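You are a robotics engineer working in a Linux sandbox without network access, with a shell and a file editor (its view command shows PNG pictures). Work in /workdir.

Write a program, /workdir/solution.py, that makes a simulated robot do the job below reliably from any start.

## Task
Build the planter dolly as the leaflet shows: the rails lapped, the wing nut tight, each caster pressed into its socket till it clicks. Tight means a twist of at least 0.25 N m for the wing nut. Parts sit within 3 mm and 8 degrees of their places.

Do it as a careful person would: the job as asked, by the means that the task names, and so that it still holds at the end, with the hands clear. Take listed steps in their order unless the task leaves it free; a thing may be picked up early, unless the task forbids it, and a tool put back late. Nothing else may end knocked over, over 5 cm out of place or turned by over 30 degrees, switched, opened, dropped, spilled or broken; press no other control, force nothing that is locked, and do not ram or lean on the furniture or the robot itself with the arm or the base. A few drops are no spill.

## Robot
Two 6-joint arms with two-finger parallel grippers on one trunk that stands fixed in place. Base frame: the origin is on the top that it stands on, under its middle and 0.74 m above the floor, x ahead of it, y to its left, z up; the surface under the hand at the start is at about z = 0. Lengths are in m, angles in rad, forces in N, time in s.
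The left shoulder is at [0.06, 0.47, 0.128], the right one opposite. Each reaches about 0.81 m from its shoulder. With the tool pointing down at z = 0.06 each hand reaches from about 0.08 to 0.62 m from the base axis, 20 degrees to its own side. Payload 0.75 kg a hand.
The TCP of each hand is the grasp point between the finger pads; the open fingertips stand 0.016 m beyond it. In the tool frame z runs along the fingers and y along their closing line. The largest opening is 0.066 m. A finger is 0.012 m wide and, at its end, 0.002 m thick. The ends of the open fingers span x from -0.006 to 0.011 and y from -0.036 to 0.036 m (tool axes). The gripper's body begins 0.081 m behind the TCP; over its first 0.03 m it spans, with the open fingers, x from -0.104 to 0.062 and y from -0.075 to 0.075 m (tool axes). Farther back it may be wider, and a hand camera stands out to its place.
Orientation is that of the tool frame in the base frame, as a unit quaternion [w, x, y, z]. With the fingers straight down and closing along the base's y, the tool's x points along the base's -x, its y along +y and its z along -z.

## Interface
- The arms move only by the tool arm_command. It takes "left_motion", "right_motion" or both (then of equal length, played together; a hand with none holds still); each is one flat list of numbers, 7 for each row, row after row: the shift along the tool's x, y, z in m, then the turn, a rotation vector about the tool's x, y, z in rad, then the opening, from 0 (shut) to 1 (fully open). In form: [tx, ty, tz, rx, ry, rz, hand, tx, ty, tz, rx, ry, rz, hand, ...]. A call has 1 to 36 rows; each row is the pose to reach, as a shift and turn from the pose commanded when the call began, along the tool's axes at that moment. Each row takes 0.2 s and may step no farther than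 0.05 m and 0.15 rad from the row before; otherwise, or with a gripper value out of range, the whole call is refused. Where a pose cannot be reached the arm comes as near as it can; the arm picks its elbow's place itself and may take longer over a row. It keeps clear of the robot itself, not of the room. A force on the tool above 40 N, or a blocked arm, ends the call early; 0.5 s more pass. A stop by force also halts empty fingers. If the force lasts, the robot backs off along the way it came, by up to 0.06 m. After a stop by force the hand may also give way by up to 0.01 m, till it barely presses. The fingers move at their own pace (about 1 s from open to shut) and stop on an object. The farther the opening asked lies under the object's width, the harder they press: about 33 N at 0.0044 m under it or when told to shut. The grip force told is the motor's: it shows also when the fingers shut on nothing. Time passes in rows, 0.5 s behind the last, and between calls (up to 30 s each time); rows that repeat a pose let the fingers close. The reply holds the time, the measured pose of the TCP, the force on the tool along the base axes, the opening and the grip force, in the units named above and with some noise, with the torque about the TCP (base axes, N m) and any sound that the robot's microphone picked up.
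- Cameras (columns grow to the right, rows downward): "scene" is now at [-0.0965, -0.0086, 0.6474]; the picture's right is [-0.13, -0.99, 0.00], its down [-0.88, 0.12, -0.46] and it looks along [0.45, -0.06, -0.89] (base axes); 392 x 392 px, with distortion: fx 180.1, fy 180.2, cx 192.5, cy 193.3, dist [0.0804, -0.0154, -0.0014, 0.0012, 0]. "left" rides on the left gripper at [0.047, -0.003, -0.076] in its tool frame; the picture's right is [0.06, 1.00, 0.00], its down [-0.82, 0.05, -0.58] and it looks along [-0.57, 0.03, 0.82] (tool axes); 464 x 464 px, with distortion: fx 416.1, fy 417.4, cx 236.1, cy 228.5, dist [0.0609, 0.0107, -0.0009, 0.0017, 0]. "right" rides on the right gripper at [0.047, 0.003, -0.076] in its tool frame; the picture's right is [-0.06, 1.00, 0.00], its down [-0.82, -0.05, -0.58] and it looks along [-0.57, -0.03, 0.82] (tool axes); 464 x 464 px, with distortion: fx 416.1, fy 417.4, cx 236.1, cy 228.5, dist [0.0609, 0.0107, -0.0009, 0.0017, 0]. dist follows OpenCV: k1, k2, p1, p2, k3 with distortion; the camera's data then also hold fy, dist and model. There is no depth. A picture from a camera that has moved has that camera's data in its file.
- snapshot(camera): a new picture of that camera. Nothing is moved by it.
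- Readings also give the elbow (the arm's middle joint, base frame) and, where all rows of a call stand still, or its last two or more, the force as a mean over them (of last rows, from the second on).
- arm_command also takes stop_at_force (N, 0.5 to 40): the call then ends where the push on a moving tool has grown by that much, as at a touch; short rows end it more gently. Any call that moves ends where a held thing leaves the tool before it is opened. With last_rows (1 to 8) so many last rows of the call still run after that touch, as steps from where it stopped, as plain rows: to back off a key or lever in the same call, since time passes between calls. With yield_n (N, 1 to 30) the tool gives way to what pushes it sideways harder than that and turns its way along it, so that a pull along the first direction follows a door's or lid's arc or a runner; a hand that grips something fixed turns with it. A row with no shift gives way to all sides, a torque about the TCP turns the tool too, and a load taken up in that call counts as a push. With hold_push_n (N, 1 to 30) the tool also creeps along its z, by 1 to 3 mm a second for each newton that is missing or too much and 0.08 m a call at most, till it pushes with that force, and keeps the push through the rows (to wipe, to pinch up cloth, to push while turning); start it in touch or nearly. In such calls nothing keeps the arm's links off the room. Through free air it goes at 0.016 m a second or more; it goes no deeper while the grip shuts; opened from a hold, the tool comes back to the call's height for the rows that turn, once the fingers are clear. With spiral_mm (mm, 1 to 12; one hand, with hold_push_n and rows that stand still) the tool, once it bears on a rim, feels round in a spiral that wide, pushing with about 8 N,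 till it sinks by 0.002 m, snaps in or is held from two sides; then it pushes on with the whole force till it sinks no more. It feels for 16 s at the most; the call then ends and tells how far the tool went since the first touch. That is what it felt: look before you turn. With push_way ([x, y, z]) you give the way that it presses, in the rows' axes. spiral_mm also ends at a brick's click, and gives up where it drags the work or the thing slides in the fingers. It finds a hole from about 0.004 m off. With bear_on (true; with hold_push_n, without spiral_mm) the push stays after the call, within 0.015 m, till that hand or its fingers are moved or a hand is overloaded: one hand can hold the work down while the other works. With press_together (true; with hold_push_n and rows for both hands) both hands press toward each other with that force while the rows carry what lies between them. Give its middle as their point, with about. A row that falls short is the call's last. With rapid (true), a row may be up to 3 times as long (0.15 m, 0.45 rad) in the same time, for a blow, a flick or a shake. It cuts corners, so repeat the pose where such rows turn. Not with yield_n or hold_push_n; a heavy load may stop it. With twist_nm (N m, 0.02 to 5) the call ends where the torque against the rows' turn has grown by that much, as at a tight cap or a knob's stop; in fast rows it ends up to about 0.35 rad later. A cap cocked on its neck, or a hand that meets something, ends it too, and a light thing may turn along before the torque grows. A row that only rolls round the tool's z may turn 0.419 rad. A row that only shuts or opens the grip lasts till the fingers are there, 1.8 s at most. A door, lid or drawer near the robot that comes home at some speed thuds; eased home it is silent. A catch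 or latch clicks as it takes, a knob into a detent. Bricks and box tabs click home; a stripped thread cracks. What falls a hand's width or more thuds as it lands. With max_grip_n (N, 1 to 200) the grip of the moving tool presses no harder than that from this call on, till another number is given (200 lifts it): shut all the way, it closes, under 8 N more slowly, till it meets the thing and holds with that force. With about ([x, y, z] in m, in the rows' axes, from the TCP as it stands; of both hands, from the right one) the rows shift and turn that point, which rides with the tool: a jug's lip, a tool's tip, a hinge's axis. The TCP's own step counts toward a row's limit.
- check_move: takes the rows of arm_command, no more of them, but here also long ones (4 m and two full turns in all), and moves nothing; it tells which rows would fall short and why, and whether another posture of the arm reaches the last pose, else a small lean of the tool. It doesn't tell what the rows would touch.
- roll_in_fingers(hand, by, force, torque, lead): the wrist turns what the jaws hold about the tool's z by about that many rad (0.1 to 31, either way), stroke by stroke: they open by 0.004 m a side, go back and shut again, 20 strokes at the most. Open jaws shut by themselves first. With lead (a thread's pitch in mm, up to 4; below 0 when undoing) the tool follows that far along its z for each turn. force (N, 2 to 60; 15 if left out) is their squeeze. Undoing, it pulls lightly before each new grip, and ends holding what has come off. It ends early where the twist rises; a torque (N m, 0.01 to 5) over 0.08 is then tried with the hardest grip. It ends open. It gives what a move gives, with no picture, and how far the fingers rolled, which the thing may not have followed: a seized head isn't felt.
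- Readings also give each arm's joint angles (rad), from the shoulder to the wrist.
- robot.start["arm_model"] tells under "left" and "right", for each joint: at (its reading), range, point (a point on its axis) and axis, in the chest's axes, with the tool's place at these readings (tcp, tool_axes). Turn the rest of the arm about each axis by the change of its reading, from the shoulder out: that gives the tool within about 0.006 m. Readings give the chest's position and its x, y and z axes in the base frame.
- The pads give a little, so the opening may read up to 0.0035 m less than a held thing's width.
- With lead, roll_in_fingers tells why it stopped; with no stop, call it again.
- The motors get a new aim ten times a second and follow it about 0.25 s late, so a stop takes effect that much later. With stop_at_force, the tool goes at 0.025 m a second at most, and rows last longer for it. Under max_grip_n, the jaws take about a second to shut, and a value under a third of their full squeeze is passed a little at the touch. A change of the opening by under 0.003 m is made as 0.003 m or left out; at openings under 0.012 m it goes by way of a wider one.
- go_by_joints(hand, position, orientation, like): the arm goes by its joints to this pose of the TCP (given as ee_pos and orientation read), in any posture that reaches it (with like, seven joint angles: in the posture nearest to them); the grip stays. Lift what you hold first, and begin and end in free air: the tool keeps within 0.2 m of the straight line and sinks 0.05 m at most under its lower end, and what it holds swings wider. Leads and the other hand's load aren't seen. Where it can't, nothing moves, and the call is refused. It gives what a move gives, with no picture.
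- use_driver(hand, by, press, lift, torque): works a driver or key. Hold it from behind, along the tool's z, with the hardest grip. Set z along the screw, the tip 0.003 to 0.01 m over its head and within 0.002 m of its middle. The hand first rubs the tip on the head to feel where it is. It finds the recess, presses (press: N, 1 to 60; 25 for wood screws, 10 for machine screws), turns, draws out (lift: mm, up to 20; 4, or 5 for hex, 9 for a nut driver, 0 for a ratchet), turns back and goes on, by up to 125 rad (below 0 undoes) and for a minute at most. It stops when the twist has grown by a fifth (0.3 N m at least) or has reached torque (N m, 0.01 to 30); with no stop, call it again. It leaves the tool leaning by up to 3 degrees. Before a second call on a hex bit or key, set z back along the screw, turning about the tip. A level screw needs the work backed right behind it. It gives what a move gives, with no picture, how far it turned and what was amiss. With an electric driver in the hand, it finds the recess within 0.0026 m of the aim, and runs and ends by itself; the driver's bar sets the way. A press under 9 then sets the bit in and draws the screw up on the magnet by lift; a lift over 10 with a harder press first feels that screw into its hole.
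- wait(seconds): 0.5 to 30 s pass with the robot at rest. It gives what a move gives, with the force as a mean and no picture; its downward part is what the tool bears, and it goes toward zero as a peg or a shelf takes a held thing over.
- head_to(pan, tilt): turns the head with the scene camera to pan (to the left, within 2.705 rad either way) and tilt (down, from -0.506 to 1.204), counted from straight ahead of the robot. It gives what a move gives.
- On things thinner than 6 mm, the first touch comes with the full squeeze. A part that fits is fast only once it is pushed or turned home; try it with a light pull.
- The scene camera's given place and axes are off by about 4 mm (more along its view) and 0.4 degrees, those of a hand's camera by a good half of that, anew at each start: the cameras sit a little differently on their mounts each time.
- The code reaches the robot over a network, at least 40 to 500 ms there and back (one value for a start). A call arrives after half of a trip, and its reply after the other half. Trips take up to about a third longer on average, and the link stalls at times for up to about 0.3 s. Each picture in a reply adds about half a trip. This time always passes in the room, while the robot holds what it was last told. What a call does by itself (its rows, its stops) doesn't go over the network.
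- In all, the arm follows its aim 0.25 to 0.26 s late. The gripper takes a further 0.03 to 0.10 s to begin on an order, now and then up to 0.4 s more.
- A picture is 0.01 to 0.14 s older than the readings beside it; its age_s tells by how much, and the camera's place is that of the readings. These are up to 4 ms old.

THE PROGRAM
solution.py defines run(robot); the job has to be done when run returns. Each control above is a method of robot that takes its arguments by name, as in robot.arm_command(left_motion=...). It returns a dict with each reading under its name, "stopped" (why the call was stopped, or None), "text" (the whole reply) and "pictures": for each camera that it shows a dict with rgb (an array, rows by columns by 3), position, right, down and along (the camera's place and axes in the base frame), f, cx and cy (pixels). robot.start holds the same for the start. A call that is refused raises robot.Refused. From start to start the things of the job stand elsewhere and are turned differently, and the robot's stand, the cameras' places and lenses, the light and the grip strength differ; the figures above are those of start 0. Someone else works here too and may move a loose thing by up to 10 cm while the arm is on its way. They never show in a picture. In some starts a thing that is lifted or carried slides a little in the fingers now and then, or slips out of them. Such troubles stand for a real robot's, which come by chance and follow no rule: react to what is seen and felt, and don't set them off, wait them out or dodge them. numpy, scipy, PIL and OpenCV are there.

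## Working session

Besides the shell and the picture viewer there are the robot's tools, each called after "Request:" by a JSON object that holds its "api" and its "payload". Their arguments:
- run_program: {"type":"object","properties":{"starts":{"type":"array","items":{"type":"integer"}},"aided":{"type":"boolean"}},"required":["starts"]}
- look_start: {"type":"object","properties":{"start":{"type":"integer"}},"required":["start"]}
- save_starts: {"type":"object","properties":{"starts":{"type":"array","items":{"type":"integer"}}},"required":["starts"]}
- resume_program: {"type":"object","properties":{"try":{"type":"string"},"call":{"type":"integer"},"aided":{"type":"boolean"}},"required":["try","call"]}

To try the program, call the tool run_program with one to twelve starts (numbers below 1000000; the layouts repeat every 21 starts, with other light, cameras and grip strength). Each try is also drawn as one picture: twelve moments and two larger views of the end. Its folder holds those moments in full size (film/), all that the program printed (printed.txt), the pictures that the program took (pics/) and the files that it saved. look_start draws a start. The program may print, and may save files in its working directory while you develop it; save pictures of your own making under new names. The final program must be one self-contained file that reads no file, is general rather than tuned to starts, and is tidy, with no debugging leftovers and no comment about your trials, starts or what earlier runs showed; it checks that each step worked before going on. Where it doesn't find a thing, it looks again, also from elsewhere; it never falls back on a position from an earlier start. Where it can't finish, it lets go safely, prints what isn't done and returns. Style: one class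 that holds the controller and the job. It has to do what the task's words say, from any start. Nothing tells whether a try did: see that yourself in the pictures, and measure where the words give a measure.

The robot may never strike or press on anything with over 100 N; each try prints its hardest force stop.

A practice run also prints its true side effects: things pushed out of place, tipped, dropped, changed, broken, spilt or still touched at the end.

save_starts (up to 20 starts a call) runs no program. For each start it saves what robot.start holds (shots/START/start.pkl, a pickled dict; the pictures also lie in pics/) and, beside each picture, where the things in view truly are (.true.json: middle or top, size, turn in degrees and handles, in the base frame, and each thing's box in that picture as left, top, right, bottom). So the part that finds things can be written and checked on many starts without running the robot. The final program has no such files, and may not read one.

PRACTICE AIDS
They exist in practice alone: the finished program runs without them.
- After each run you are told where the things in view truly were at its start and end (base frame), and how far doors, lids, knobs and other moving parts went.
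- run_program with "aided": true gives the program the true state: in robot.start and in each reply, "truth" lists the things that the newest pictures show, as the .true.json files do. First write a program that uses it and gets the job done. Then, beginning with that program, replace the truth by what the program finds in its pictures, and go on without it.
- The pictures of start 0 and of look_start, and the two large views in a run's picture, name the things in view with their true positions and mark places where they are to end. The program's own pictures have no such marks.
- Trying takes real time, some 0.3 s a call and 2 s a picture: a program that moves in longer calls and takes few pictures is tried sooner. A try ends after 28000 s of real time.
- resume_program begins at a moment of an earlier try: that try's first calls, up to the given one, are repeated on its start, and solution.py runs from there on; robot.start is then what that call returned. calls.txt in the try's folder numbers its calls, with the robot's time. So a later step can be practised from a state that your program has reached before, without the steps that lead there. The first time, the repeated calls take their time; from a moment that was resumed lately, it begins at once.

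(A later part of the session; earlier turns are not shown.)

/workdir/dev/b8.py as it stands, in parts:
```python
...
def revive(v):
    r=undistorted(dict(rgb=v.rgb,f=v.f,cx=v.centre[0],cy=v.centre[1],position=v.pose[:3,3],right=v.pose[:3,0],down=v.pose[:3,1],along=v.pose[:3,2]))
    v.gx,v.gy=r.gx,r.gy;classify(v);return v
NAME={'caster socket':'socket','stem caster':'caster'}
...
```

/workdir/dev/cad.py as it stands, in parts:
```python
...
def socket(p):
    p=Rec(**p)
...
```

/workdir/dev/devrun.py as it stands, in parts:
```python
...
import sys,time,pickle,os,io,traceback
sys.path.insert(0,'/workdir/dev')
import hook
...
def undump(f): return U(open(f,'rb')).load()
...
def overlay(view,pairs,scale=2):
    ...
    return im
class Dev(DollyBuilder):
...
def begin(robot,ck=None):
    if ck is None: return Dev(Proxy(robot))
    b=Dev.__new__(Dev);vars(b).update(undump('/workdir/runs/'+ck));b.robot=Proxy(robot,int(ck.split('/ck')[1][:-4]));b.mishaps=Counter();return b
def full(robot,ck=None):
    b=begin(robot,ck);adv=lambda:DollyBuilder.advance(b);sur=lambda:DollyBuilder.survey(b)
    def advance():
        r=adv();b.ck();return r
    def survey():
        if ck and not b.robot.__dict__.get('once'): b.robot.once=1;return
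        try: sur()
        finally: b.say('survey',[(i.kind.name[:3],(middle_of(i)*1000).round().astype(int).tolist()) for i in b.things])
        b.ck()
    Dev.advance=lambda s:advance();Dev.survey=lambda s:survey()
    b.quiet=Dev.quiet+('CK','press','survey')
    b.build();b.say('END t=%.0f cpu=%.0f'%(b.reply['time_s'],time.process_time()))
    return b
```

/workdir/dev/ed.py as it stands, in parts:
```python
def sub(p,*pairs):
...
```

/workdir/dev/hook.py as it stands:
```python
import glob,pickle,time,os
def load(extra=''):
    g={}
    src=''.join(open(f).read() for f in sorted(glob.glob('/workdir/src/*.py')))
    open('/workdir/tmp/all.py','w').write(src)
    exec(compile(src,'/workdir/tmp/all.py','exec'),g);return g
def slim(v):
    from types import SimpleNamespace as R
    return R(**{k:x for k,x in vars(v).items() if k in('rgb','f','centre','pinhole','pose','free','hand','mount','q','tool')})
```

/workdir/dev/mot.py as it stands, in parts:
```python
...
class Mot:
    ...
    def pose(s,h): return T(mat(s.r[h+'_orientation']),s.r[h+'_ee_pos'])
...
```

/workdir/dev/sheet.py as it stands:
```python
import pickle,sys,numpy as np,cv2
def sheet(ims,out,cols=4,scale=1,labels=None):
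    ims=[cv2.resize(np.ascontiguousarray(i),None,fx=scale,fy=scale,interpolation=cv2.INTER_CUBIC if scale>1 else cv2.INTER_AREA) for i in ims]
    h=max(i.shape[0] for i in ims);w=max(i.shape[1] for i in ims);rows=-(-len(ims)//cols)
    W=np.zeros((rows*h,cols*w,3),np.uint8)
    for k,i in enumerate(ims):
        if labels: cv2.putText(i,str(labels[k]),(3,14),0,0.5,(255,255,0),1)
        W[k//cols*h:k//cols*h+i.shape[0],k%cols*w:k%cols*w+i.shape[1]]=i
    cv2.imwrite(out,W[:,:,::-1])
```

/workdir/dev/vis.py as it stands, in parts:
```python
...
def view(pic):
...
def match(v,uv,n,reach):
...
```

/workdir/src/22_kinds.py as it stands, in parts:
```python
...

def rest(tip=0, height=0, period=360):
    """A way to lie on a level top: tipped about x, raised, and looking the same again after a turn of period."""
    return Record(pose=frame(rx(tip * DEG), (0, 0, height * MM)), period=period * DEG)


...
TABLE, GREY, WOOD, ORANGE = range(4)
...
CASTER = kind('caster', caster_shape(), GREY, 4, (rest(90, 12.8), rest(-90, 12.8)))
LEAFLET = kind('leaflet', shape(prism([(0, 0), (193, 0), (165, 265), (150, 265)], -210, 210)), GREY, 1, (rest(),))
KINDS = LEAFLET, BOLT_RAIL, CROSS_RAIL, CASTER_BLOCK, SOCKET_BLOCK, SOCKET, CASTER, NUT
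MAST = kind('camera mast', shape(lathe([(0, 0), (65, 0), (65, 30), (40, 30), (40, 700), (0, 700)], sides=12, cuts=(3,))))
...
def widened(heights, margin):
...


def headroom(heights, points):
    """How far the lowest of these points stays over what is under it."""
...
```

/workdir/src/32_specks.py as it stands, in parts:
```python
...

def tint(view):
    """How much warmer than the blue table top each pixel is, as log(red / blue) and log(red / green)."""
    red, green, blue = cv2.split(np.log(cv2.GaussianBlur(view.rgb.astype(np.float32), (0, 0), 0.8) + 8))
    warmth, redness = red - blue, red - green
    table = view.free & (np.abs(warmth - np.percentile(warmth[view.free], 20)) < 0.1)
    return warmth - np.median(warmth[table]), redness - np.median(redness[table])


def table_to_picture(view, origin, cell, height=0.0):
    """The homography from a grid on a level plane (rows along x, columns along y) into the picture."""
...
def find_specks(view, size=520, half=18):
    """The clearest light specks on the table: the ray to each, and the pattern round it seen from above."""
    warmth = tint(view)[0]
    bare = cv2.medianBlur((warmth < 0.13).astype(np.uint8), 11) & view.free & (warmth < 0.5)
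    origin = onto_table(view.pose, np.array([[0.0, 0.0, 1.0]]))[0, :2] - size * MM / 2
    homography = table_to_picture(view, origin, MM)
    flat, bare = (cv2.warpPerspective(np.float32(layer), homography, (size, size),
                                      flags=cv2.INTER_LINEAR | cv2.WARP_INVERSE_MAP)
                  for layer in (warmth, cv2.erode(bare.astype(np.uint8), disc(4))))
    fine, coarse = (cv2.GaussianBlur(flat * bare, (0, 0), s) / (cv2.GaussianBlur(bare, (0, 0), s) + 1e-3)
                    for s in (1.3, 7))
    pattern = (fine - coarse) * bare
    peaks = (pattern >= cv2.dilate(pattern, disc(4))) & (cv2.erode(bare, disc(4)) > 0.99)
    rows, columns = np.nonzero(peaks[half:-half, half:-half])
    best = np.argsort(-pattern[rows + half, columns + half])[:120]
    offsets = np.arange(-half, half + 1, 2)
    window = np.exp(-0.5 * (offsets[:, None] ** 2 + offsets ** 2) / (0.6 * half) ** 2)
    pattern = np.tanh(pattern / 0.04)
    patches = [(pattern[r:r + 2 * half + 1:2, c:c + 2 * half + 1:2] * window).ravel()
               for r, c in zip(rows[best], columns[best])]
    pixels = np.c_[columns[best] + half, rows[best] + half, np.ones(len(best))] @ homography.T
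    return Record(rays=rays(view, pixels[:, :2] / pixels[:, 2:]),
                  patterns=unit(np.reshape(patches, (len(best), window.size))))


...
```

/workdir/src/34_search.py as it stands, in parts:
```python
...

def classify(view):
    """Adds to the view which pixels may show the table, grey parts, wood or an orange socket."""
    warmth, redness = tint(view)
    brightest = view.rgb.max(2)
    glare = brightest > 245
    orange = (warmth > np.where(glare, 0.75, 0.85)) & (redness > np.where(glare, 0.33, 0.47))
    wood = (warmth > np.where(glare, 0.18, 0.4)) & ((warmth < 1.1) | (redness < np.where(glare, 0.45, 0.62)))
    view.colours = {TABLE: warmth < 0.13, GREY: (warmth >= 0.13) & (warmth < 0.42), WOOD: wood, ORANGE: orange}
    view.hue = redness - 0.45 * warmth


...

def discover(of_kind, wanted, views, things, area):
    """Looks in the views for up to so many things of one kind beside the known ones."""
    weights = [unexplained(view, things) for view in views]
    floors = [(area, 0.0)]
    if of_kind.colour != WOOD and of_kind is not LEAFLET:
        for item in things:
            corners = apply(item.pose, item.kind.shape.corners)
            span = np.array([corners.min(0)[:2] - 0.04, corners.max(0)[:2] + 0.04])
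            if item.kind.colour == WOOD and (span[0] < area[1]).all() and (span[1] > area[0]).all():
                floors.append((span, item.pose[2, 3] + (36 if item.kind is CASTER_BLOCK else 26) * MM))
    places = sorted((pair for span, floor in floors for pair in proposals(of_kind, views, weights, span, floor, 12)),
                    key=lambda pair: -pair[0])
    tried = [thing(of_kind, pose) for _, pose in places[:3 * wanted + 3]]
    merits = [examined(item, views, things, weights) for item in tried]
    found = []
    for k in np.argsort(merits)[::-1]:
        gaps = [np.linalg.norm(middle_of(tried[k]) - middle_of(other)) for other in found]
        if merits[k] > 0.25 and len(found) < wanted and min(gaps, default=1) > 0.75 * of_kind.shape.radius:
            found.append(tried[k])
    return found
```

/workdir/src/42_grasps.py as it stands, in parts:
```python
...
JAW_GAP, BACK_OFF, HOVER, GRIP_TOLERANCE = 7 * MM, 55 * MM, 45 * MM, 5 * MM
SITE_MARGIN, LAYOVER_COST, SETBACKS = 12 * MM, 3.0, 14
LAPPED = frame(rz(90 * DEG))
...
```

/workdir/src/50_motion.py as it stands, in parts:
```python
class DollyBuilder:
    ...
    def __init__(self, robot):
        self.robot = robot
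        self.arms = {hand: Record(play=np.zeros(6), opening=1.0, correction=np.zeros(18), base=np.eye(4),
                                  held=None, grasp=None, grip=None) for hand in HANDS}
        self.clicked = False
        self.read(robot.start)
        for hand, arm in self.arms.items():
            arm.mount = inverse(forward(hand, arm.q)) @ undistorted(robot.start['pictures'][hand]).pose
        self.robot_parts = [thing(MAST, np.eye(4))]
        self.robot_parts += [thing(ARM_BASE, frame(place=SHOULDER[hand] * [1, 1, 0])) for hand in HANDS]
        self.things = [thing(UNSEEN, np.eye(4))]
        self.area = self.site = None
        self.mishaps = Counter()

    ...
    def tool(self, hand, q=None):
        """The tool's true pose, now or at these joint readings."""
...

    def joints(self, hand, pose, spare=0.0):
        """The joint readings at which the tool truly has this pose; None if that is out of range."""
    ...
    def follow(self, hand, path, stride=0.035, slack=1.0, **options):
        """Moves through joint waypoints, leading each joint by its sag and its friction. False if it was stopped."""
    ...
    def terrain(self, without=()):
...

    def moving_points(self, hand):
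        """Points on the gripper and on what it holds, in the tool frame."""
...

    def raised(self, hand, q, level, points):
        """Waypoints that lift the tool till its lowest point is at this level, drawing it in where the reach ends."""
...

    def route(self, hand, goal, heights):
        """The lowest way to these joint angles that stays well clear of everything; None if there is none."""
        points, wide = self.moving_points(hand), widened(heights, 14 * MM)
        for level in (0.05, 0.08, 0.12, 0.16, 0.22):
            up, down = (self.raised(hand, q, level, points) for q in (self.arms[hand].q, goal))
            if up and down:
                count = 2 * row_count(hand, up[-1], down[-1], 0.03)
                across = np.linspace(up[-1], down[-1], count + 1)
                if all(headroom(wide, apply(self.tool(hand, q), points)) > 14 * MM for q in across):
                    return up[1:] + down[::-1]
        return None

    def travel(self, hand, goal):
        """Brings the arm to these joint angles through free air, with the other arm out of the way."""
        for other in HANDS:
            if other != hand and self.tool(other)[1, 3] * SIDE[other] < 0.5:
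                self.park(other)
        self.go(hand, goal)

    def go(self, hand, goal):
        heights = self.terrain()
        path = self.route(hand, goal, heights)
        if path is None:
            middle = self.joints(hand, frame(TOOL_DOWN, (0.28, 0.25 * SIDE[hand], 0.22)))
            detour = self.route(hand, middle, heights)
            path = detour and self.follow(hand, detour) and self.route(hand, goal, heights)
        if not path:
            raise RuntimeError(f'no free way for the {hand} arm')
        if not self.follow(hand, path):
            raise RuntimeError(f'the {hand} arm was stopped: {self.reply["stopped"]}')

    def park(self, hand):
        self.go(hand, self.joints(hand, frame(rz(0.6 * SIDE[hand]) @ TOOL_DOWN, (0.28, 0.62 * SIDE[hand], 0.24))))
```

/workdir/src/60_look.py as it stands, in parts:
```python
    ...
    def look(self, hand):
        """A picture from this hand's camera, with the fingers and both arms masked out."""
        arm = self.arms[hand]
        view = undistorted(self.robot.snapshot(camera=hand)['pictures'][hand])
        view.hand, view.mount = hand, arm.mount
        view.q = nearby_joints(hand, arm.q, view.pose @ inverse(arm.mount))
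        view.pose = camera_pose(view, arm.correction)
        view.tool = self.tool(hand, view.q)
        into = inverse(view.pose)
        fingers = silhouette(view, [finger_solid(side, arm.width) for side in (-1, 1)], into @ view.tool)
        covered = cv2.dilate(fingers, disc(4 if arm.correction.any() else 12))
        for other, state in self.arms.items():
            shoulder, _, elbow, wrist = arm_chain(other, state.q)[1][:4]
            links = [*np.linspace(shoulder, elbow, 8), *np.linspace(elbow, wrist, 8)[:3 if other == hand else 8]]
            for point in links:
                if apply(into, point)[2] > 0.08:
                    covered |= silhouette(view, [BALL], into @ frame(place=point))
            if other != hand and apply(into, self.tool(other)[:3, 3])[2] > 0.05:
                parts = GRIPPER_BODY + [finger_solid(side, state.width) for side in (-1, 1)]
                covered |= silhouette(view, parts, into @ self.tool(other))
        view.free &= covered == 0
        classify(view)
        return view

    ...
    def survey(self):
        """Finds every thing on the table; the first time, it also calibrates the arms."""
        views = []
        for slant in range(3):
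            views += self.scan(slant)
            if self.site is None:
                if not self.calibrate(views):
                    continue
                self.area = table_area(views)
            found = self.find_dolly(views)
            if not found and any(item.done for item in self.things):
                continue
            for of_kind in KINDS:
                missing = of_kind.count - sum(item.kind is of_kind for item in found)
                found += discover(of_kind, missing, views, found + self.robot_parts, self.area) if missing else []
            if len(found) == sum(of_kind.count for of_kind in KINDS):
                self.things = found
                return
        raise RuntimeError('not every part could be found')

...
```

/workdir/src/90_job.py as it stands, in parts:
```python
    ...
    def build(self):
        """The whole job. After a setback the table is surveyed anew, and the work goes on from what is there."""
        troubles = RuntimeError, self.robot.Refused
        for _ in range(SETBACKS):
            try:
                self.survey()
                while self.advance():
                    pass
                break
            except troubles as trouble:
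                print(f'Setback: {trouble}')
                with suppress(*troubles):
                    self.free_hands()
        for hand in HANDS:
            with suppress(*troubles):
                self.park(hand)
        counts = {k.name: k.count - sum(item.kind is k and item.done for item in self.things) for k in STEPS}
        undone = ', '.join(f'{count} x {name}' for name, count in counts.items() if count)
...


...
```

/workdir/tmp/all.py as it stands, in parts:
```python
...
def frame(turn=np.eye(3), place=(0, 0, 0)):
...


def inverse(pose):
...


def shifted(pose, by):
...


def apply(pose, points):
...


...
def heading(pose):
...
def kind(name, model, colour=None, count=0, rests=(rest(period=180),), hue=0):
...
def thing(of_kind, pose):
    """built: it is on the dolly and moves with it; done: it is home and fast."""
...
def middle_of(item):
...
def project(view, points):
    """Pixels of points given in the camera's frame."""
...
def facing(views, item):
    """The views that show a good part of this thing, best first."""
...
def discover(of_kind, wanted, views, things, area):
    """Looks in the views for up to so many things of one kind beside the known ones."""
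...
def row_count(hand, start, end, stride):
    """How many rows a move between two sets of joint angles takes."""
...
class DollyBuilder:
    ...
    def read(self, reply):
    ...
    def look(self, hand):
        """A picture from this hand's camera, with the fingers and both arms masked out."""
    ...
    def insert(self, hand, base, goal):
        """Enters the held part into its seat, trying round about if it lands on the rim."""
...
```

View /workdir/tmp/a.png

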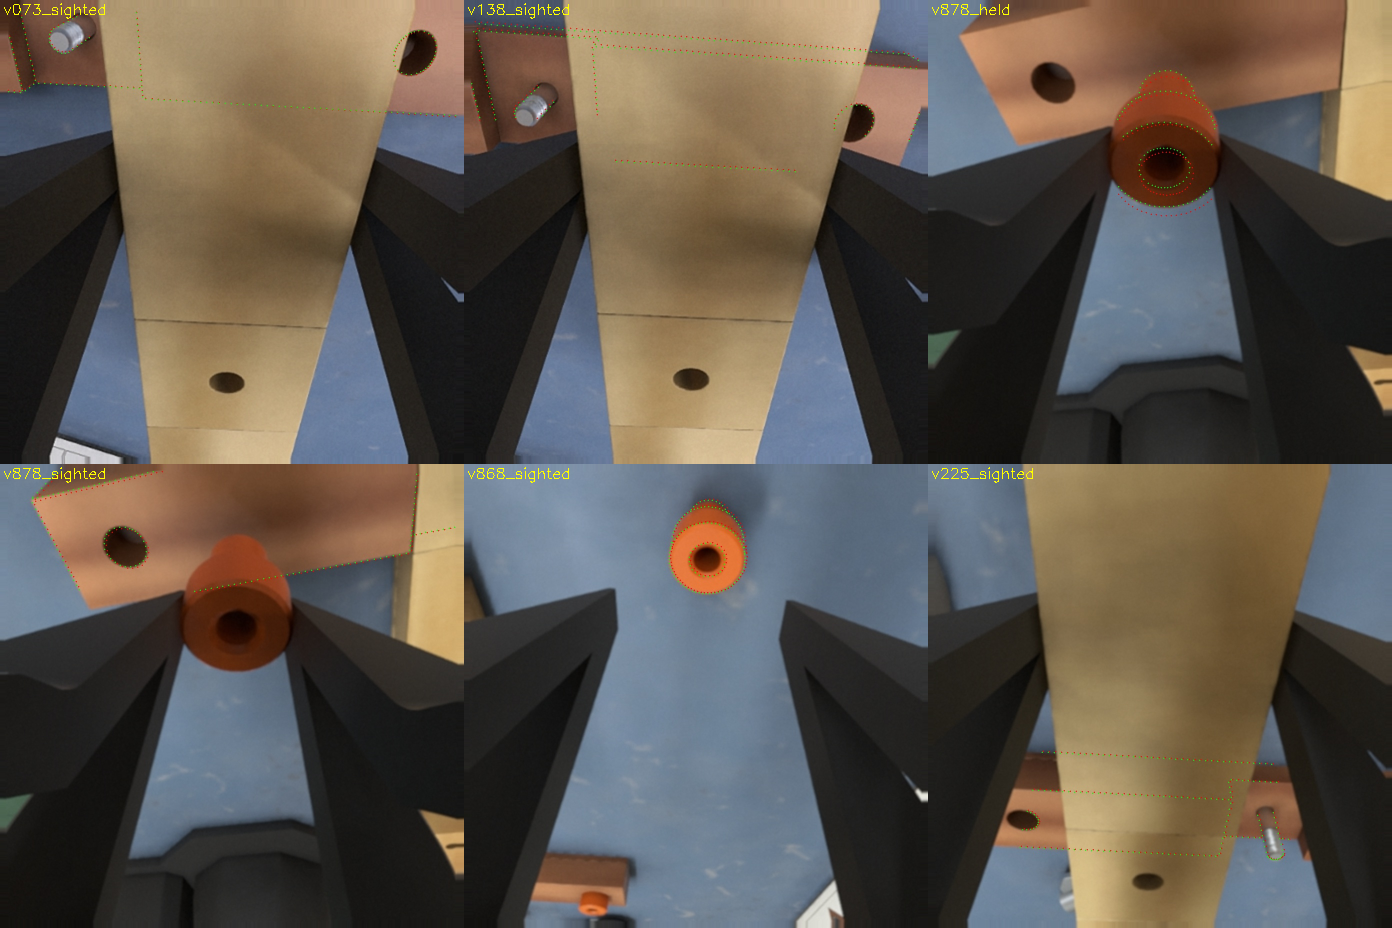

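```bash
cd /workdir; awk '/^#88[3-9]|^#89[0-2]/{p=1;print} /^#893/{p=0} p&&/left_joint angles|left_ee_pos|stopped|short/{print}' runs/033_start1/replies.txt | cut -c1-220; awk '/^#5[3-7] /{p=1;print} /^#58 /{p=0} p&&/right_ee_pos|right_width|stopped|heard|left the/{print}' runs/033_start1/replies.txt | cut -c1-250
cat > dev/rp.py <<'EOF'
"""offline replay of a run's pictures"""
import sys,re,json,glob;sys.path.insert(0,'/workdir/dev')
from devrun import *
from sheet import sheet
def replies(run):
    R={};n=None
    for line in open(f'/workdir/runs/{run}/replies.txt'):
        m=re.match(r'#(\d+) ',line)
        if m: n=int(m[1]);R[n]={'stopped':None};continue
        k,_,v=line.partition(': ')
        try: R[n][k]=json.loads(v)
        except Exception: R[n][k]=v.strip()
    return R
def picture(f):
    d=json.load(open(f));d['rgb']=cv2.imread(f[:-5]+'.png')[:,:,::-1].copy();return d
def views(b,run,lo,hi):
    R=replies(run);out=[]
    for f in sorted(glob.glob(f'/workdir/runs/{run}/pics/*.json'),key=lambda f:int(f.split('/')[-1].split('_')[0])):
        n,hand=f.split('/')[-1][:-5].split('_');n=int(n)
        if lo<=n<=hi and hand in HANDS and n>0:
            b.read(R[max(k for k in R if k<n)]);b.robot=Record(n=n,snapshot=lambda camera:dict(pictures={hand:picture(f)}));v=b.look(hand);v.n=n;out.append(v)
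    return out
def state(ck):
    b=Dev.__new__(Dev);vars(b).update(undump('/workdir/runs/'+ck));b.robot=Record(n=0);b.note=lambda *a:None;return b
EOF
cat > dev/d1.py <<'EOF'
from rp import *
b=state('033_start1/ck47.pkl');V=views(b,'033_start1',55,105);print([v.n for v in V])
found=[]
for k in KINDS:
    f=discover(k,k.count,V,found+b.robot_parts,b.area);found+=f;print(k.name,[(middle_of(i)*1000).round() for i in f])
EOF
cd dev; python3 d1.py
```

```text
#883 arm_command [1] {}
left_ee_pos: [0.0743, -0.1075, 0.0713]
left_joint angles: [1.508, 0.726, 0.0, 1.0, 0.117, 1.229, -0.415]
#884 arm_command [2] {}
left_ee_pos: [0.0747, -0.1086, 0.0724]
left_joint angles: [1.508, 0.728, 0.0, 0.995, 0.117, 1.232, -0.417]
#885 arm_command [1] {}
left_ee_pos: [0.0747, -0.1053, 0.0675]
left_joint angles: [1.506, 0.728, 0.0, 1.011, 0.119, 1.227, -0.419]
#886 arm_command [2] {}
left_ee_pos: [0.0743, -0.1076, 0.0707]
left_joint angles: [1.506, 0.726, 0.0, 1.002, 0.122, 1.229, -0.419]
#887 arm_command [3] {}
left_ee_pos: [0.0739, -0.106, 0.068]
left_joint angles: [1.506, 0.726, 0.0, 1.009, 0.122, 1.227, -0.419]
#888 arm_command [3] {}
left_ee_pos: [0.076, -0.1086, 0.068]
left_joint angles: [1.503, 0.735, 0.0, 0.995, 0.122, 1.227, -0.422]
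#889 arm_command [3] {}
left_ee_pos: [0.0745, -0.1079, 0.0642]
left_joint angles: [1.506, 0.738, 0.0, 1.002, 0.122, 1.222, -0.422]
#890 arm_command [3] {}
left_ee_pos: [0.0745, -0.1079, 0.0641]
left_joint angles: [1.506, 0.738, 0.0, 1.002, 0.122, 1.222, -0.422]
#891 arm_command [2] {}
left_ee_pos: [0.0745, -0.1095, 0.0641]
left_joint angles: [1.506, 0.738, 0.0, 1.004, 0.124, 1.213, -0.422]
#892 arm_command [1] {}
left_ee_pos: [0.0745, -0.1083, 0.063]
left_joint angles: [1.506, 0.74, 0.0, 1.004, 0.124, 1.218, -0.422]
#53 arm_command [1] {}
right_ee_pos: [0.3738, -0.1595, 0.0201]
right_width: 0.0447
#54 arm_command [12] {}
right_ee_pos: [0.2282, -0.1212, 0.0697]
right_width: 0.0
stopped in row 10 (right hand): the held thing left the tool; the commanded pose is now the measured one
#55 arm_command [1] {}
right_ee_pos: [0.2283, -0.1211, 0.0698]
right_width: 0.014
#56 arm_command [5] {}
right_ee_pos: [0.2273, -0.1227, 0.1737]
right_width: 0.014
#57 arm_command [29] {}
right_ee_pos: [0.2773, -0.6187, 0.2391]
right_width: 0.014
[55, 58, 60, 63, 75, 77, 79, 82, 84, 86, 89, 93, 95, 97, 100, 104]
leaflet []
bolt rail [array([ 353., -223.,   20.])]
cross rail [array([220.,  58.,  13.])]
caster block []
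socket block []
socket [array([ 329., -287.,   15.]), array([ 316., -288.,   41.])]
caster [array([ 303., -331.,   13.]), array([418., 332.,  13.])]
wing nut []
```

```bash
cd /workdir; grep snapshot runs/033_start1/calls.txt | head -5; grep -c snapshot runs/033_start1/calls.txt;  ls runs/033_start1/pics | grep json | sed -n 4,9p; ls runs/033_start1/pics | grep -c json;  ls runs/033_start1/pics | grep json | tail -3; ls runs/033_start1/pics | grep json | cut -d_ -f2 | sort | uniq -c
```

```text
3 3.9 s snapshot
5 6.2 s snapshot
7 9.3 s snapshot
9 16.2 s snapshot
11 20.5 s snapshot
257
003_left.json
006_left.json
008_left.json
011_left.json
013_left.json
016_left.json
260
925_right.json
928_left.json
938_left.json
    123 left.json
    136 right.json
      1 scene.json
```

```bash
cd /workdir; python3 - <<'EOF'
s=open('dev/rp.py').read()
a=s.index('    for f in sorted(glob');b=s.index('        if lo<=n')
s=s[:a]+'''    fs=sorted([f for f in glob.glob(f'/workdir/runs/{run}/pics/*.json') if '/000_' not in f],key=lambda f:int(f.split('/')[-1].split('_')[0]))
    ns=[int(l.split()[0]) for l in open(f'/workdir/runs/{run}/calls.txt') if 'snapshot' in l][-len(fs):]
    for n,f in zip(ns,fs):
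        hand=f.split('/')[-1][:-5].split('_')[1]
'''+s[b:]
open('dev/rp.py','w').write(s)
EOF
cat > dev/d1.py <<'EOF'
from rp import *
b=state('033_start1/ck47.pkl');V=views(b,'033_start1',55,201);print([v.n for v in V],len(V))
for n in (22,44):
  found=[]
  for k in KINDS:
    f=discover(k,k.count,V[:n],found+b.robot_parts,b.area);found+=f;print(k.name,[(middle_of(i)*1000).round() for i in f])
EOF
cd dev; time python3 d1.py
```

```text
[59, 61, 63, 65, 67, 69, 71, 74, 76, 78, 80, 83, 85, 87, 89, 91, 93, 95, 98, 100, 102, 104, 107, 109, 111, 113, 115, 117, 119, 121, 123, 125, 128, 131, 133, 135, 137, 139, 141, 143, 145, 147, 149, 152, 155, 157, 159, 161, 163, 166, 168, 170, 172, 174, 177, 180, 182, 184, 186, 188, 190, 192, 194, 196, 198, 201] 66
leaflet [array([637., -60., 133.])]
bolt rail [array([ 292., -138.,   20.])]
cross rail [array([209.,  91.,  13.])]
caster block [array([ 322., -454.,   18.]), array([ 217., -414.,   18.])]
socket block [array([281., 127.,  13.])]
socket [array([ 327., -221.,   16.]), array([291., -53.,  15.]), array([118.,  44.,  16.]), array([415., 236.,  16.])]
caster [array([ 321., -587.,   13.]), array([ 533., -482.,   13.]), array([ 303., -268.,   13.])]
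wing nut [array([  96., -203.,    9.])]
leaflet []
bolt rail [array([ 292., -138.,   20.])]
cross rail [array([209.,  91.,  14.])]
caster block [array([ 217., -414.,   19.]), array([ 322., -454.,   18.])]
socket block [array([281., 126.,  14.])]
socket [array([ 327., -221.,   16.]), array([291., -53.,  15.]), array([118.,  44.,  15.]), array([415., 236.,  16.])]
caster [array([ 321., -587.,   14.]), array([ 302., -268.,   13.]), array([ 533., -482.,   13.]), array([ 508., -373.,   13.])]
wing nut [array([  96., -203.,    9.])]
real	0m30.714s
user	0m33.143s
sys	0m1.009s
```

```bash
cd /workdir; cat > dev/d1.py <<'EOF'
from rp import *
b=state('033_start1/ck47.pkl');V=views(b,'033_start1',55,201)
ex=G['examined']
def examined(item,views,things,weights):
    p=middle_of(item);m=ex(item,views,things,weights)
    if item.kind in(LEAFLET,CASTER): print('   ',item.kind.name,(p*1000).round(),(middle_of(item)*1000).round(),round(heading(item.pose)/DEG),round(m,2))
    return m
G['examined']=examined
for n in (22,44):
  found=[]
  for k in KINDS if n==22 else KINDS[:1]:
    f=discover(k,k.count,V[:n],found+b.robot_parts,b.area);found+=f
  if n==22: F=found
ims=[]
c=thing(CASTER,frame(rz(-33*DEG)@rx(90*DEG),(.508,-.373,.013)))
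for v in facing(V[:22],c)[:3]+facing(V[:22],F[0])[:3]: ims.append(overlay(v,[(i.kind.shape,i.pose,(0,255,0)) for i in F],1))
sheet(ims,'/workdir/tmp/a.png',3,0.9)
EOF
cd dev; time python3 d1.py; ls ../runs/*/log.pkl
```

```text
    leaflet [647. -52. 132.] [637. -60. 133.] -3 0.52
    caster [ 533. -482.   13.] [ 533. -482.   13.] -64 0.48
    caster [ 322. -586.   13.] [ 321. -587.   13.] -62 0.51
    caster [ 304. -268.   13.] [ 303. -268.   13.] 82 0.43
    caster [ 522. -475.   13.] [ 524. -474.   13.] 160 0.39
    caster [ 311. -578.   13.] [ 312. -579.   13.] 164 0.39
    caster [ 304. -276.   13.] [ 304. -276.   13.] -66 0.28
    caster [ 307. -282.   13.] [ 307. -281.   13.] -48 0.31
    caster [370. 680.  13.] [368. 678.  13.] -130 0.01
    caster [368. 682.  13.] [365. 681.  13.] 92 0.04
    caster [373. 688.  13.] [368. 683.  13.] 80 0.02
    caster [336. 685.  13.] [338. 683.  13.] 110 0.01
    caster [ 501. -498.   13.] [ 499. -500.   13.] 112 0.22
    leaflet [647. -52. 132.] [643. -49. 132.] 175 0.23
    leaflet [731. -17. 132.] [731. -17. 133.] 12 0.11
    leaflet [ 745. -178.  132.] [ 744. -177.  133.] 86 0.2
../runs/005_start0/log.pkl
../runs/005_start1/log.pkl
../runs/005_start2/log.pkl
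../runs/005_start3/log.pkl
../runs/007_start0/log.pkl
../runs/008_start0/log.pkl
../runs/008_start13/log.pkl
../runs/008_start7/log.pkl
../runs/009_start0/log.pkl
../runs/009_start10/log.pkl
../runs/010_start1/log.pkl
../runs/010_start14/log.pkl
../runs/010_start19/log.pkl
../runs/010_start2/log.pkl
../runs/010_start6/log.pkl
../runs/010_start8/log.pkl
../runs/017_start0/log.pkl
../runs/022_start0/log.pkl
real	0m19.461s
user	0m19.742s
sys	0m0.766s
```

View /workdir/tmp/a.png

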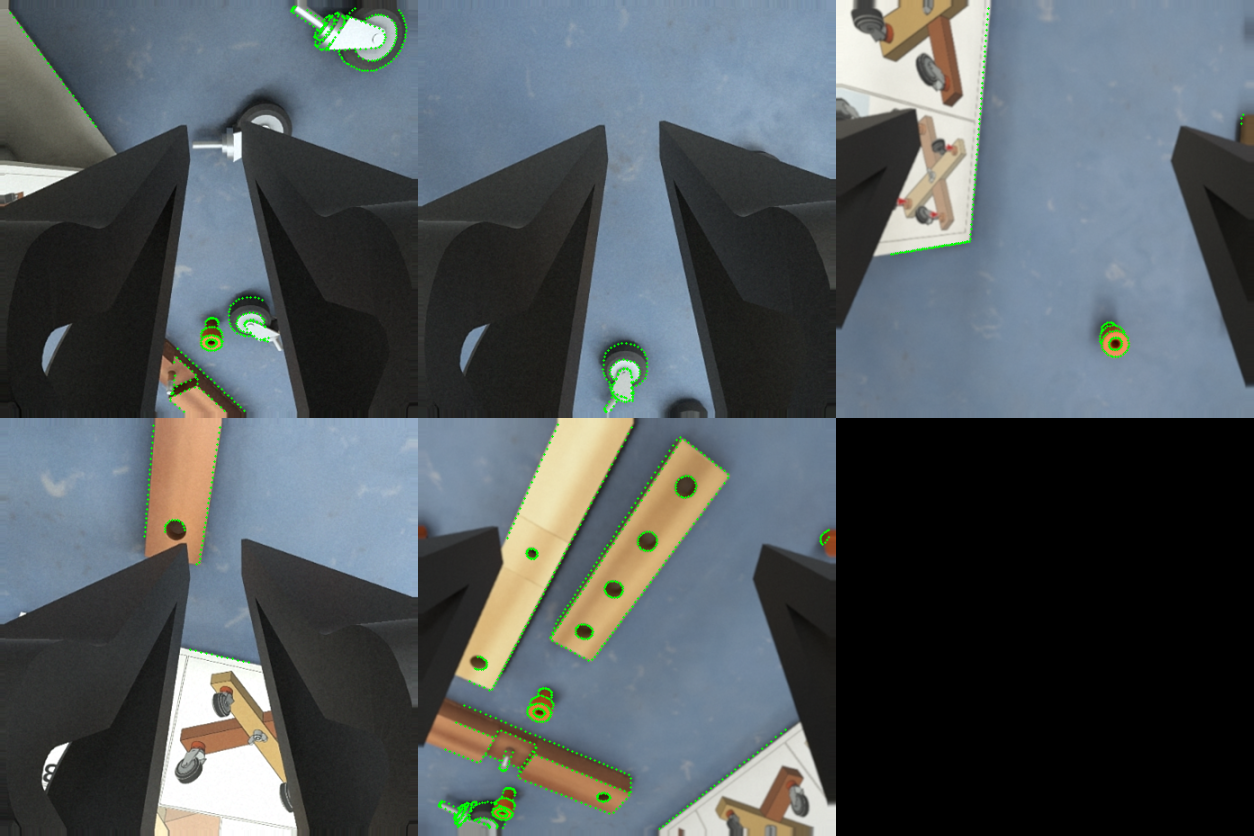

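```bash
cd /workdir; cat > tmp/e.py <<'EOF'
import sys; sys.path.insert(0,'/workdir/dev')
from ed import sub
sub('32_specks.py',
('''def tint(view):
    """How much warmer than the blue table top each pixel is, as log(red / blue) and log(red / green)."""
    red, green, blue = cv2.split(np.log(cv2.GaussianBlur(view.rgb.astype(np.float32), (0, 0), 0.8) + 8))
    warmth, redness = red - blue, red - green
    table = view.free & (np.abs(warmth - np.percentile(warmth[view.free], 20)) < 0.1)
    return warmth - np.median(warmth[table]), redness - np.median(redness[table])


''',''),
("""    warmth = tint(view)[0]
    bare = cv2.medianBlur((warmth < 0.13).astype(np.uint8), 11) & view.free & (warmth < 0.5)""",
"""    bare = cv2.medianBlur(np.uint8(view.colours[TABLE]), 11) & view.free & (view.warmth < 0.5)"""),
("for layer in (warmth, ","for layer in (view.warmth, "))
sub('34_search.py',
('''def classify(view):
    """Adds to the view which pixels may show the table, grey parts, wood or an orange socket."""
    warmth, redness = tint(view)
''','''def classify(view, tints):
    """Adds to the view which pixels may show the table, grey parts, wood or an orange socket.

    Colours count from the blue table top's. tints collects how that looks to this camera, for views with little of it.
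    """
    red, green, blue = cv2.split(np.log(cv2.GaussianBlur(view.rgb.astype(np.float32), (0, 0), 0.8) + 8))
    warmth, redness = red - blue, red - green
    table = view.free & (np.abs(warmth - np.percentile(warmth[view.free], 20)) < 0.1)
    tints.append((np.median(warmth[table]), np.median(redness[table])))
    usual = np.median(tints[:30], axis=0)
    tint = tints[-1] if abs(tints[-1][0] - usual[0]) < 0.1 else np.float32(usual)
    warmth, redness = warmth - tint[0], redness - tint[1]
'''),
("    view.hue = redness - 0.45 * warmth","    view.warmth, view.hue = warmth, redness - 0.45 * warmth"),
('''def discover(of_kind, wanted, views, things, area):
    """Looks in the views for up to so many things of one kind beside the known ones."""''',
'''def discover(of_kind, wanted, views, things, area, last_seen=()):
    """Looks in the views for up to so many things of one kind beside the known ones, also where they last were."""'''),
("""    tried = [thing(of_kind, pose) for _, pose in places[:3 * wanted + 3]]
""","""    tried = [thing(of_kind, pose) for _, pose in places[:3 * wanted + 3]]
    tried += [thing(of_kind, item.pose) for item in last_seen if item.kind is of_kind and item.pose[2, 3] < 0.04]
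"""))
sub('22_kinds.py',
("def rest(tip=0, height=0, period=360):","def rest(tip=0, height=0, period=360, turn=0):"),
("frame(rx(tip * DEG), (0, 0, height * MM))","frame(rz(turn * DEG) @ rx(tip * DEG), (0, 0, height * MM))"),
("""-210, 210)), GREY, 1, (rest(),))""","""-210, 210)), GREY, 1,
               (rest(period=180), rest(period=180, turn=180)))"""))
sub('60_look.py',
("classify(view)","classify(view, arm.tints)"),
("""        for hand in HANDS:
            spots = [""","""        for hand in HANDS:
            self.arms[hand].opening = 1.0
            spots = ["""),
("""                found += discover(of_kind, missing, views, found + self.robot_parts, self.area) if missing else []
""","""                if missing:
                    found += discover(of_kind, missing, views, found + self.robot_parts, self.area, self.things)
"""))
s=open('/workdir/src/50_motion.py').read()
a=s.index('    def route(self');b=s.index('    def travel(self');c=s.index('    def go(self');d=s.index('    def park(self')
s=s[:a]+'''    def route(self, hand, start, goal, heights):
        """The lowest way between these joint angles that stays well over the heights; empty if there is none."""
        points = self.moving_points(hand)
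        for level in (0.05, 0.08, 0.12, 0.16, 0.22):
            up, down = (self.raised(hand, q, level, points) for q in (start, goal))
            if up and down:
                count = 2 * row_count(hand, up[-1], down[-1], 0.03)
                across = np.linspace(up[-1], down[-1], count + 1)
                if all(headroom(heights, apply(self.tool(hand, q), points)) > 14 * MM for q in across):
                    return up[1:] + down[::-1]
        return []

    def routes(self, hand, goal):
        """Ways to these joint angles: straight or by a detour, with ever less room beside them."""
        start, heights = self.arms[hand].q, self.terrain()
        detours = [shifted(self.tool(hand, q), (ahead, 0, 0.06)) for ahead in (0.07, -0.07) for q in (start, goal)]
        detours += [frame(TOOL_DOWN, (0.28, y * SIDE[hand], 0.22)) for y in (0.25, 0.05)]
        for margin in (14, 8, 2):
            wide = widened(heights, margin * MM)
            yield self.route(hand, start, goal, wide)
            for via in (self.joints(hand, pose) for pose in detours):
                there = via is not None and self.route(hand, start, via, wide)
                onward = there and self.route(hand, via, goal, wide)
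                yield onward and there + onward

'''+s[b:c]+'''    def go(self, hand, goal):
        path = next(filter(None, self.routes(hand, goal)), None)
        if path is None:
            raise RuntimeError(f'there is no free way for the {hand} arm')
        if not self.follow(hand, path):
            raise RuntimeError(f'the {hand} arm was stopped on its way')

'''+s[d:]
s=s.replace("held=None, grasp=None, grip=None) for hand","tints=[], held=None, grasp=None, grip=None) for hand")
open('/workdir/src/50_motion.py','w').write(s)
sub('90_job.py',
("""        troubles = RuntimeError, self.robot.Refused
        for _ in range(SETBACKS):
            try:
                self.survey()
                while self.advance():
                    pass
                break
            except troubles as trouble:
                print(f'Setback: {trouble}')
""","""        troubles, setbacks = (RuntimeError, self.robot.Refused), Counter()
        while max(setbacks.values(), default=0) < SETBACKS:
            try:
                self.survey()
                while self.advance():
                    pass
                break
            except troubles as trouble:
                print(f'Setback: {trouble}')
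                setbacks[sum(item.done for item in self.things)] += 1
"""))
sub('42_grasps.py',("12 * MM, 3.0, 14","12 * MM, 3.0, 6"))
EOF
python3 tmp/e.py
python3 - <<'EOF'
s=open('/workdir/dev/devrun.py').read()
s=s.replace("b.mishaps=Counter();return b","b.mishaps=Counter();[vars(a).setdefault('tints',[]) for a in b.arms.values()];vars(b).setdefault('clicked',False);return b")
s=s.replace("Dev.advance=lambda s:advance()","G['SETBACKS']=3;Dev.advance=lambda s:advance()")
open('/workdir/dev/devrun.py','w').write(s)
s=open('/workdir/dev/rp.py').read()
s=s.replace("b.note=lambda *a:None;return b","b.note=lambda *a:None;[vars(a).setdefault('tints',[]) for a in b.arms.values()];return b")
open('/workdir/dev/rp.py','w').write(s)
EOF
sed -i 's/classify(v);return v/classify(v,[]);return v/' dev/b8.py
cat > solution.py <<'EOF'
import sys; sys.path.insert(0,'/workdir/dev')
from devrun import *
def run(robot):
    full(robot,'033_start1/ck526.pkl')
EOF
python3 -c "
import sys;sys.path.insert(0,'dev');import hook;hook.load()"
```

```text
(no output)
```

Request:
{"api": "resume_program", "payload": {"try": "runs/033_start1", "call": 526, "aided": true}}

```text
start 1: the program ran to its end; ended at 1903 s after 394 calls; force stops 0; side effects: none; picture: runs/034_start1/film.png
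truly, at the start (base frame, m): bolt rail middle [0.344, -0.16, 0.02], turned 4.0 degrees; cross rail middle [0.207, 0.09, 0.013], turned -87.0 degrees; caster socket middle [0.117, 0.043, 0.016], turned -108.0 degrees; caster socket middle [0.415, 0.235, 0.016], turned 32.0 degrees; caster socket middle [0.29, -0.055, 0.016], turned 174.0 degrees; caster socket middle [0.326, -0.222, 0.016], turned -10.0 degrees; wing nut middle [0.094, -0.204, 0.009], turned 131.0 degrees; stem caster middle [0.32, -0.588, 0.013], turned -62.0 degrees; stem caster middle [0.507, -0.375, 0.013], turned -33.0 degrees; stem caster middle [0.301, -0.269, 0.013], turned 83.0 degrees; stem caster middle [0.531, -0.485, 0.013], turned -65.0 degrees; caster block middle [0.32, -0.455, 0.018], turned -90.0 degrees; caster block middle [0.215, -0.415, 0.018], turned -90.0 degrees
truly, at the end (base frame, m): bolt rail middle [0.198, -0.112, 0.02], turned -1.0 degrees; cross rail middle [0.198, -0.112, 0.013], turned -89.0 degrees; caster socket middle [0.196, 0.013, 0.023], turned -89.0 degrees; caster socket middle [0.073, -0.111, 0.023], turned 16.0 degrees; caster socket middle [0.2, -0.236, 0.023], turned -12.0 degrees; wing nut middle [0.198, -0.112, 0.038], turned 76.0 degrees; stem caster middle [0.32, -0.588, 0.013], turned -62.0 degrees; stem caster middle [0.4, -0.317, 0.024], turned -56.0 degrees; stem caster middle [0.326, -0.103, 0.054], turned 74.0 degrees; stem caster middle [0.531, -0.485, 0.013], turned -65.0 degrees; caster block middle [0.32, -0.455, 0.018], turned -90.0 degrees; caster block middle [0.215, -0.415, 0.018], turned -90.0 degrees
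#550 insert socket 0 19.041
#587 insert caster 0 2.987
#607 insert caster 0 24.680
Setback: the caster slipped out of the fingers
Setback: not every part could be found
Setback: not every part could be found
Not fitted: 3 x caster
#920 END t=1903 cpu=82
```

```bash
cd /workdir; grep -v "stroke" runs/034_start1/detail.txt | awk -F'[# ]' '$2>560' | cut -c1-150 | grep -v survey | head -90; cat > dev/d1.py <<'EOF'
from rp import *
b=state('034_start1/ck562.pkl' if 0 else sorted(glob.glob('/workdir/runs/034_start1/ck*.pkl'))[-1].split('runs/')[1]);V=views(b,'034_start1',640,790);print(len(V))
c=thing(CASTER,frame(rx(90*DEG),(.4,-.317,.013)));ims=[]
for v in facing(V,c)[:6]:
    p=project(v,apply(inverse(v.pose),np.array([.402,-.315,.02]))).astype(int);im=np.pad(v.rgb,((70,70),(70,70),(0,0)))
    ims.append(cv2.resize(im[p[1]:p[1]+140,p[0]:p[0]+140],None,fx=2.5,fy=2.5,interpolation=cv2.INTER_CUBIC))
sheet(ims,'/workdir/tmp/a.png',3,1)
EOF
cd dev; python3 d1.py
```

```text
#561 feed [0.1  0.33 0.94] [ 0.5 -8.3  8.2]
#562 feed [0.1  0.36 0.96] [ 0.2 -7.   8.8]
#563 feed [0.1  0.35 0.97] [-0.8 -1.5 15.5]
#565 press 8 [-0.1  -1.46  0.92] [ 0.2  3.5 16.9] False False
#566 press 8 [-0.11 -1.44  1.04] [ 0.4 -1.  12.5] False False
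#567 CK  t=1067
#569 sighted caster score 0.48/0.45 seen 215 0.933 [[-0.5  0.5  0.1] mm [-0.   0.  -2.2] deg]
#572 settle [-0.82  0.06  0.36]
#573 shut right [[-0.6  0.1  1.3] mm [-0.1 -0.4  0.3] deg] 44.900
#575 held caster score 0.42/0.39 seen 248 [[-0.6  0.2  0.3] mm [-0.9 -1.6 -0.4] deg]
#575 sighted socket score 0.66/0.59 seen 62 0.991 [[-0.6  2.7  0. ] mm [-0. -0. -0.] deg]
#578 settle [-0.81 -0.32 -1.12]
#579 settle [ 0.62 -0.1   1.32]
#580 settle [-0.14 -0.48 -1.96]
#581 settle [-0.82 -0.16 -1.94]
#582 settle [-0.07 -0.01  0.5 ]
#583 feed [ 0.31 -0.22  1.56] [-1.  -5.2  0.6]
#584 feed [ 0.37 -0.39 -2.02] [-1.4 -6.7  0.7]
#585 feed [ 1.39  0.15 -3.06] [-1.6 -2.8  4.5]
#586 feed [ 1.75  0.49 -2.99] [-2.5 -0.8  9. ]
#587 insert caster 0 2.987
#589 held caster score 0.44/0.40 seen 248 [[ 0. -0.  0.] mm [-0.1 -0.1 -0.2] deg]
#589 sighted socket score 0.63/0.52 seen 64 0.991 [[0.2 0.4 0. ] mm [-0. -0.  0.] deg]
#592 settle [-0.23 -1.9  -1.18]
#593 settle [ 0.46  0.21 -0.58]
#594 settle [ 0.74  0.99 -0.24]
#595 settle [ 0.41  0.37 -0.32]
#596 feed [ 0.34 -0.65  0.36] [0.1 1.3 1.7]
#597 feed [-0.94 -0.37 -3.81] [-0.2 -4.6  0.6]
#598 feed [-1.   -1.08 -6.94] [0.  1.2 1.6]
#599 feed [-0.99 -0.85 -9.76] [-0.4  1.4  1.8]
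#600 feed [ -0.81   0.02 -13.29] [-0.5  2.4  2.3]
#601 feed [ -0.74  -0.31 -18.17] [-0.8  0.4  1.9]
#602 feed [ -0.84  -0.08 -20.77] [-0.2  0.6  1.5]
#603 feed [ -0.59  -0.24 -24.1 ] [-1.3  2.5  2.5]
#604 feed [ -0.25  -0.47 -24.48] [-1.6 -7.4  5.4]
#605 feed [ -0.03  -0.38 -24.57] [-1.8 -5.   7.1]
#606 feed [  0.24  -0.09 -24.68] [-1.7 -4.3  7.4]
#607 insert caster 0 24.680
#609 CK  t=1117
#612 settle [ 0.64 -0.21 -0.94]
#613 feed [-0.46  0.61 11.35] [-1.1 -1.5  3.7]
#614 feed [ 1.31 -0.09  7.42] [-3.  -4.5  0.4]
#615 feed [ 0.93 -0.09  3.51] [-3.8 -5.4 -0.9]
#616 feed [0.56 1.47 3.11] [ 0.1 -0.7  2.5]
#617 feed [0.11 0.7  1.01] [ 0.3 -0.5  6.9]
#618 feed [0.3  0.98 0.81] [ 3.9  5.5 13.8]
#619 feed [0.32 1.01 0.81] [ 3.   5.1 13.9]
#620 feed [0.1  0.78 0.71] [ 0.2  0.8 12.9]
#622 press 10 [-1.5  -0.35  0.9 ] [ 4.5  6.9 18.6] False False
#623 press 13 [-2.06 -0.69  0.81] [ 0.   1.  18.5] False False
#624 press 16 [-2.15 -0.82 -0.  ] [ 3.8  4.6 23.7] True False
#625 CK  t=1139
#627 sighted caster score 0.46/0.43 seen 205 0.981 [[0.7 0.3 0. ] mm [ 0.   0.  -1.4] deg]
#630 settle [-0.77 -0.42 -0.25]
#631 shut right [[-0.2 -1.   0.3] mm [-0.2  0.3  0.3] deg] 44.900
#920 END t=1903 cpu=82
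70
```

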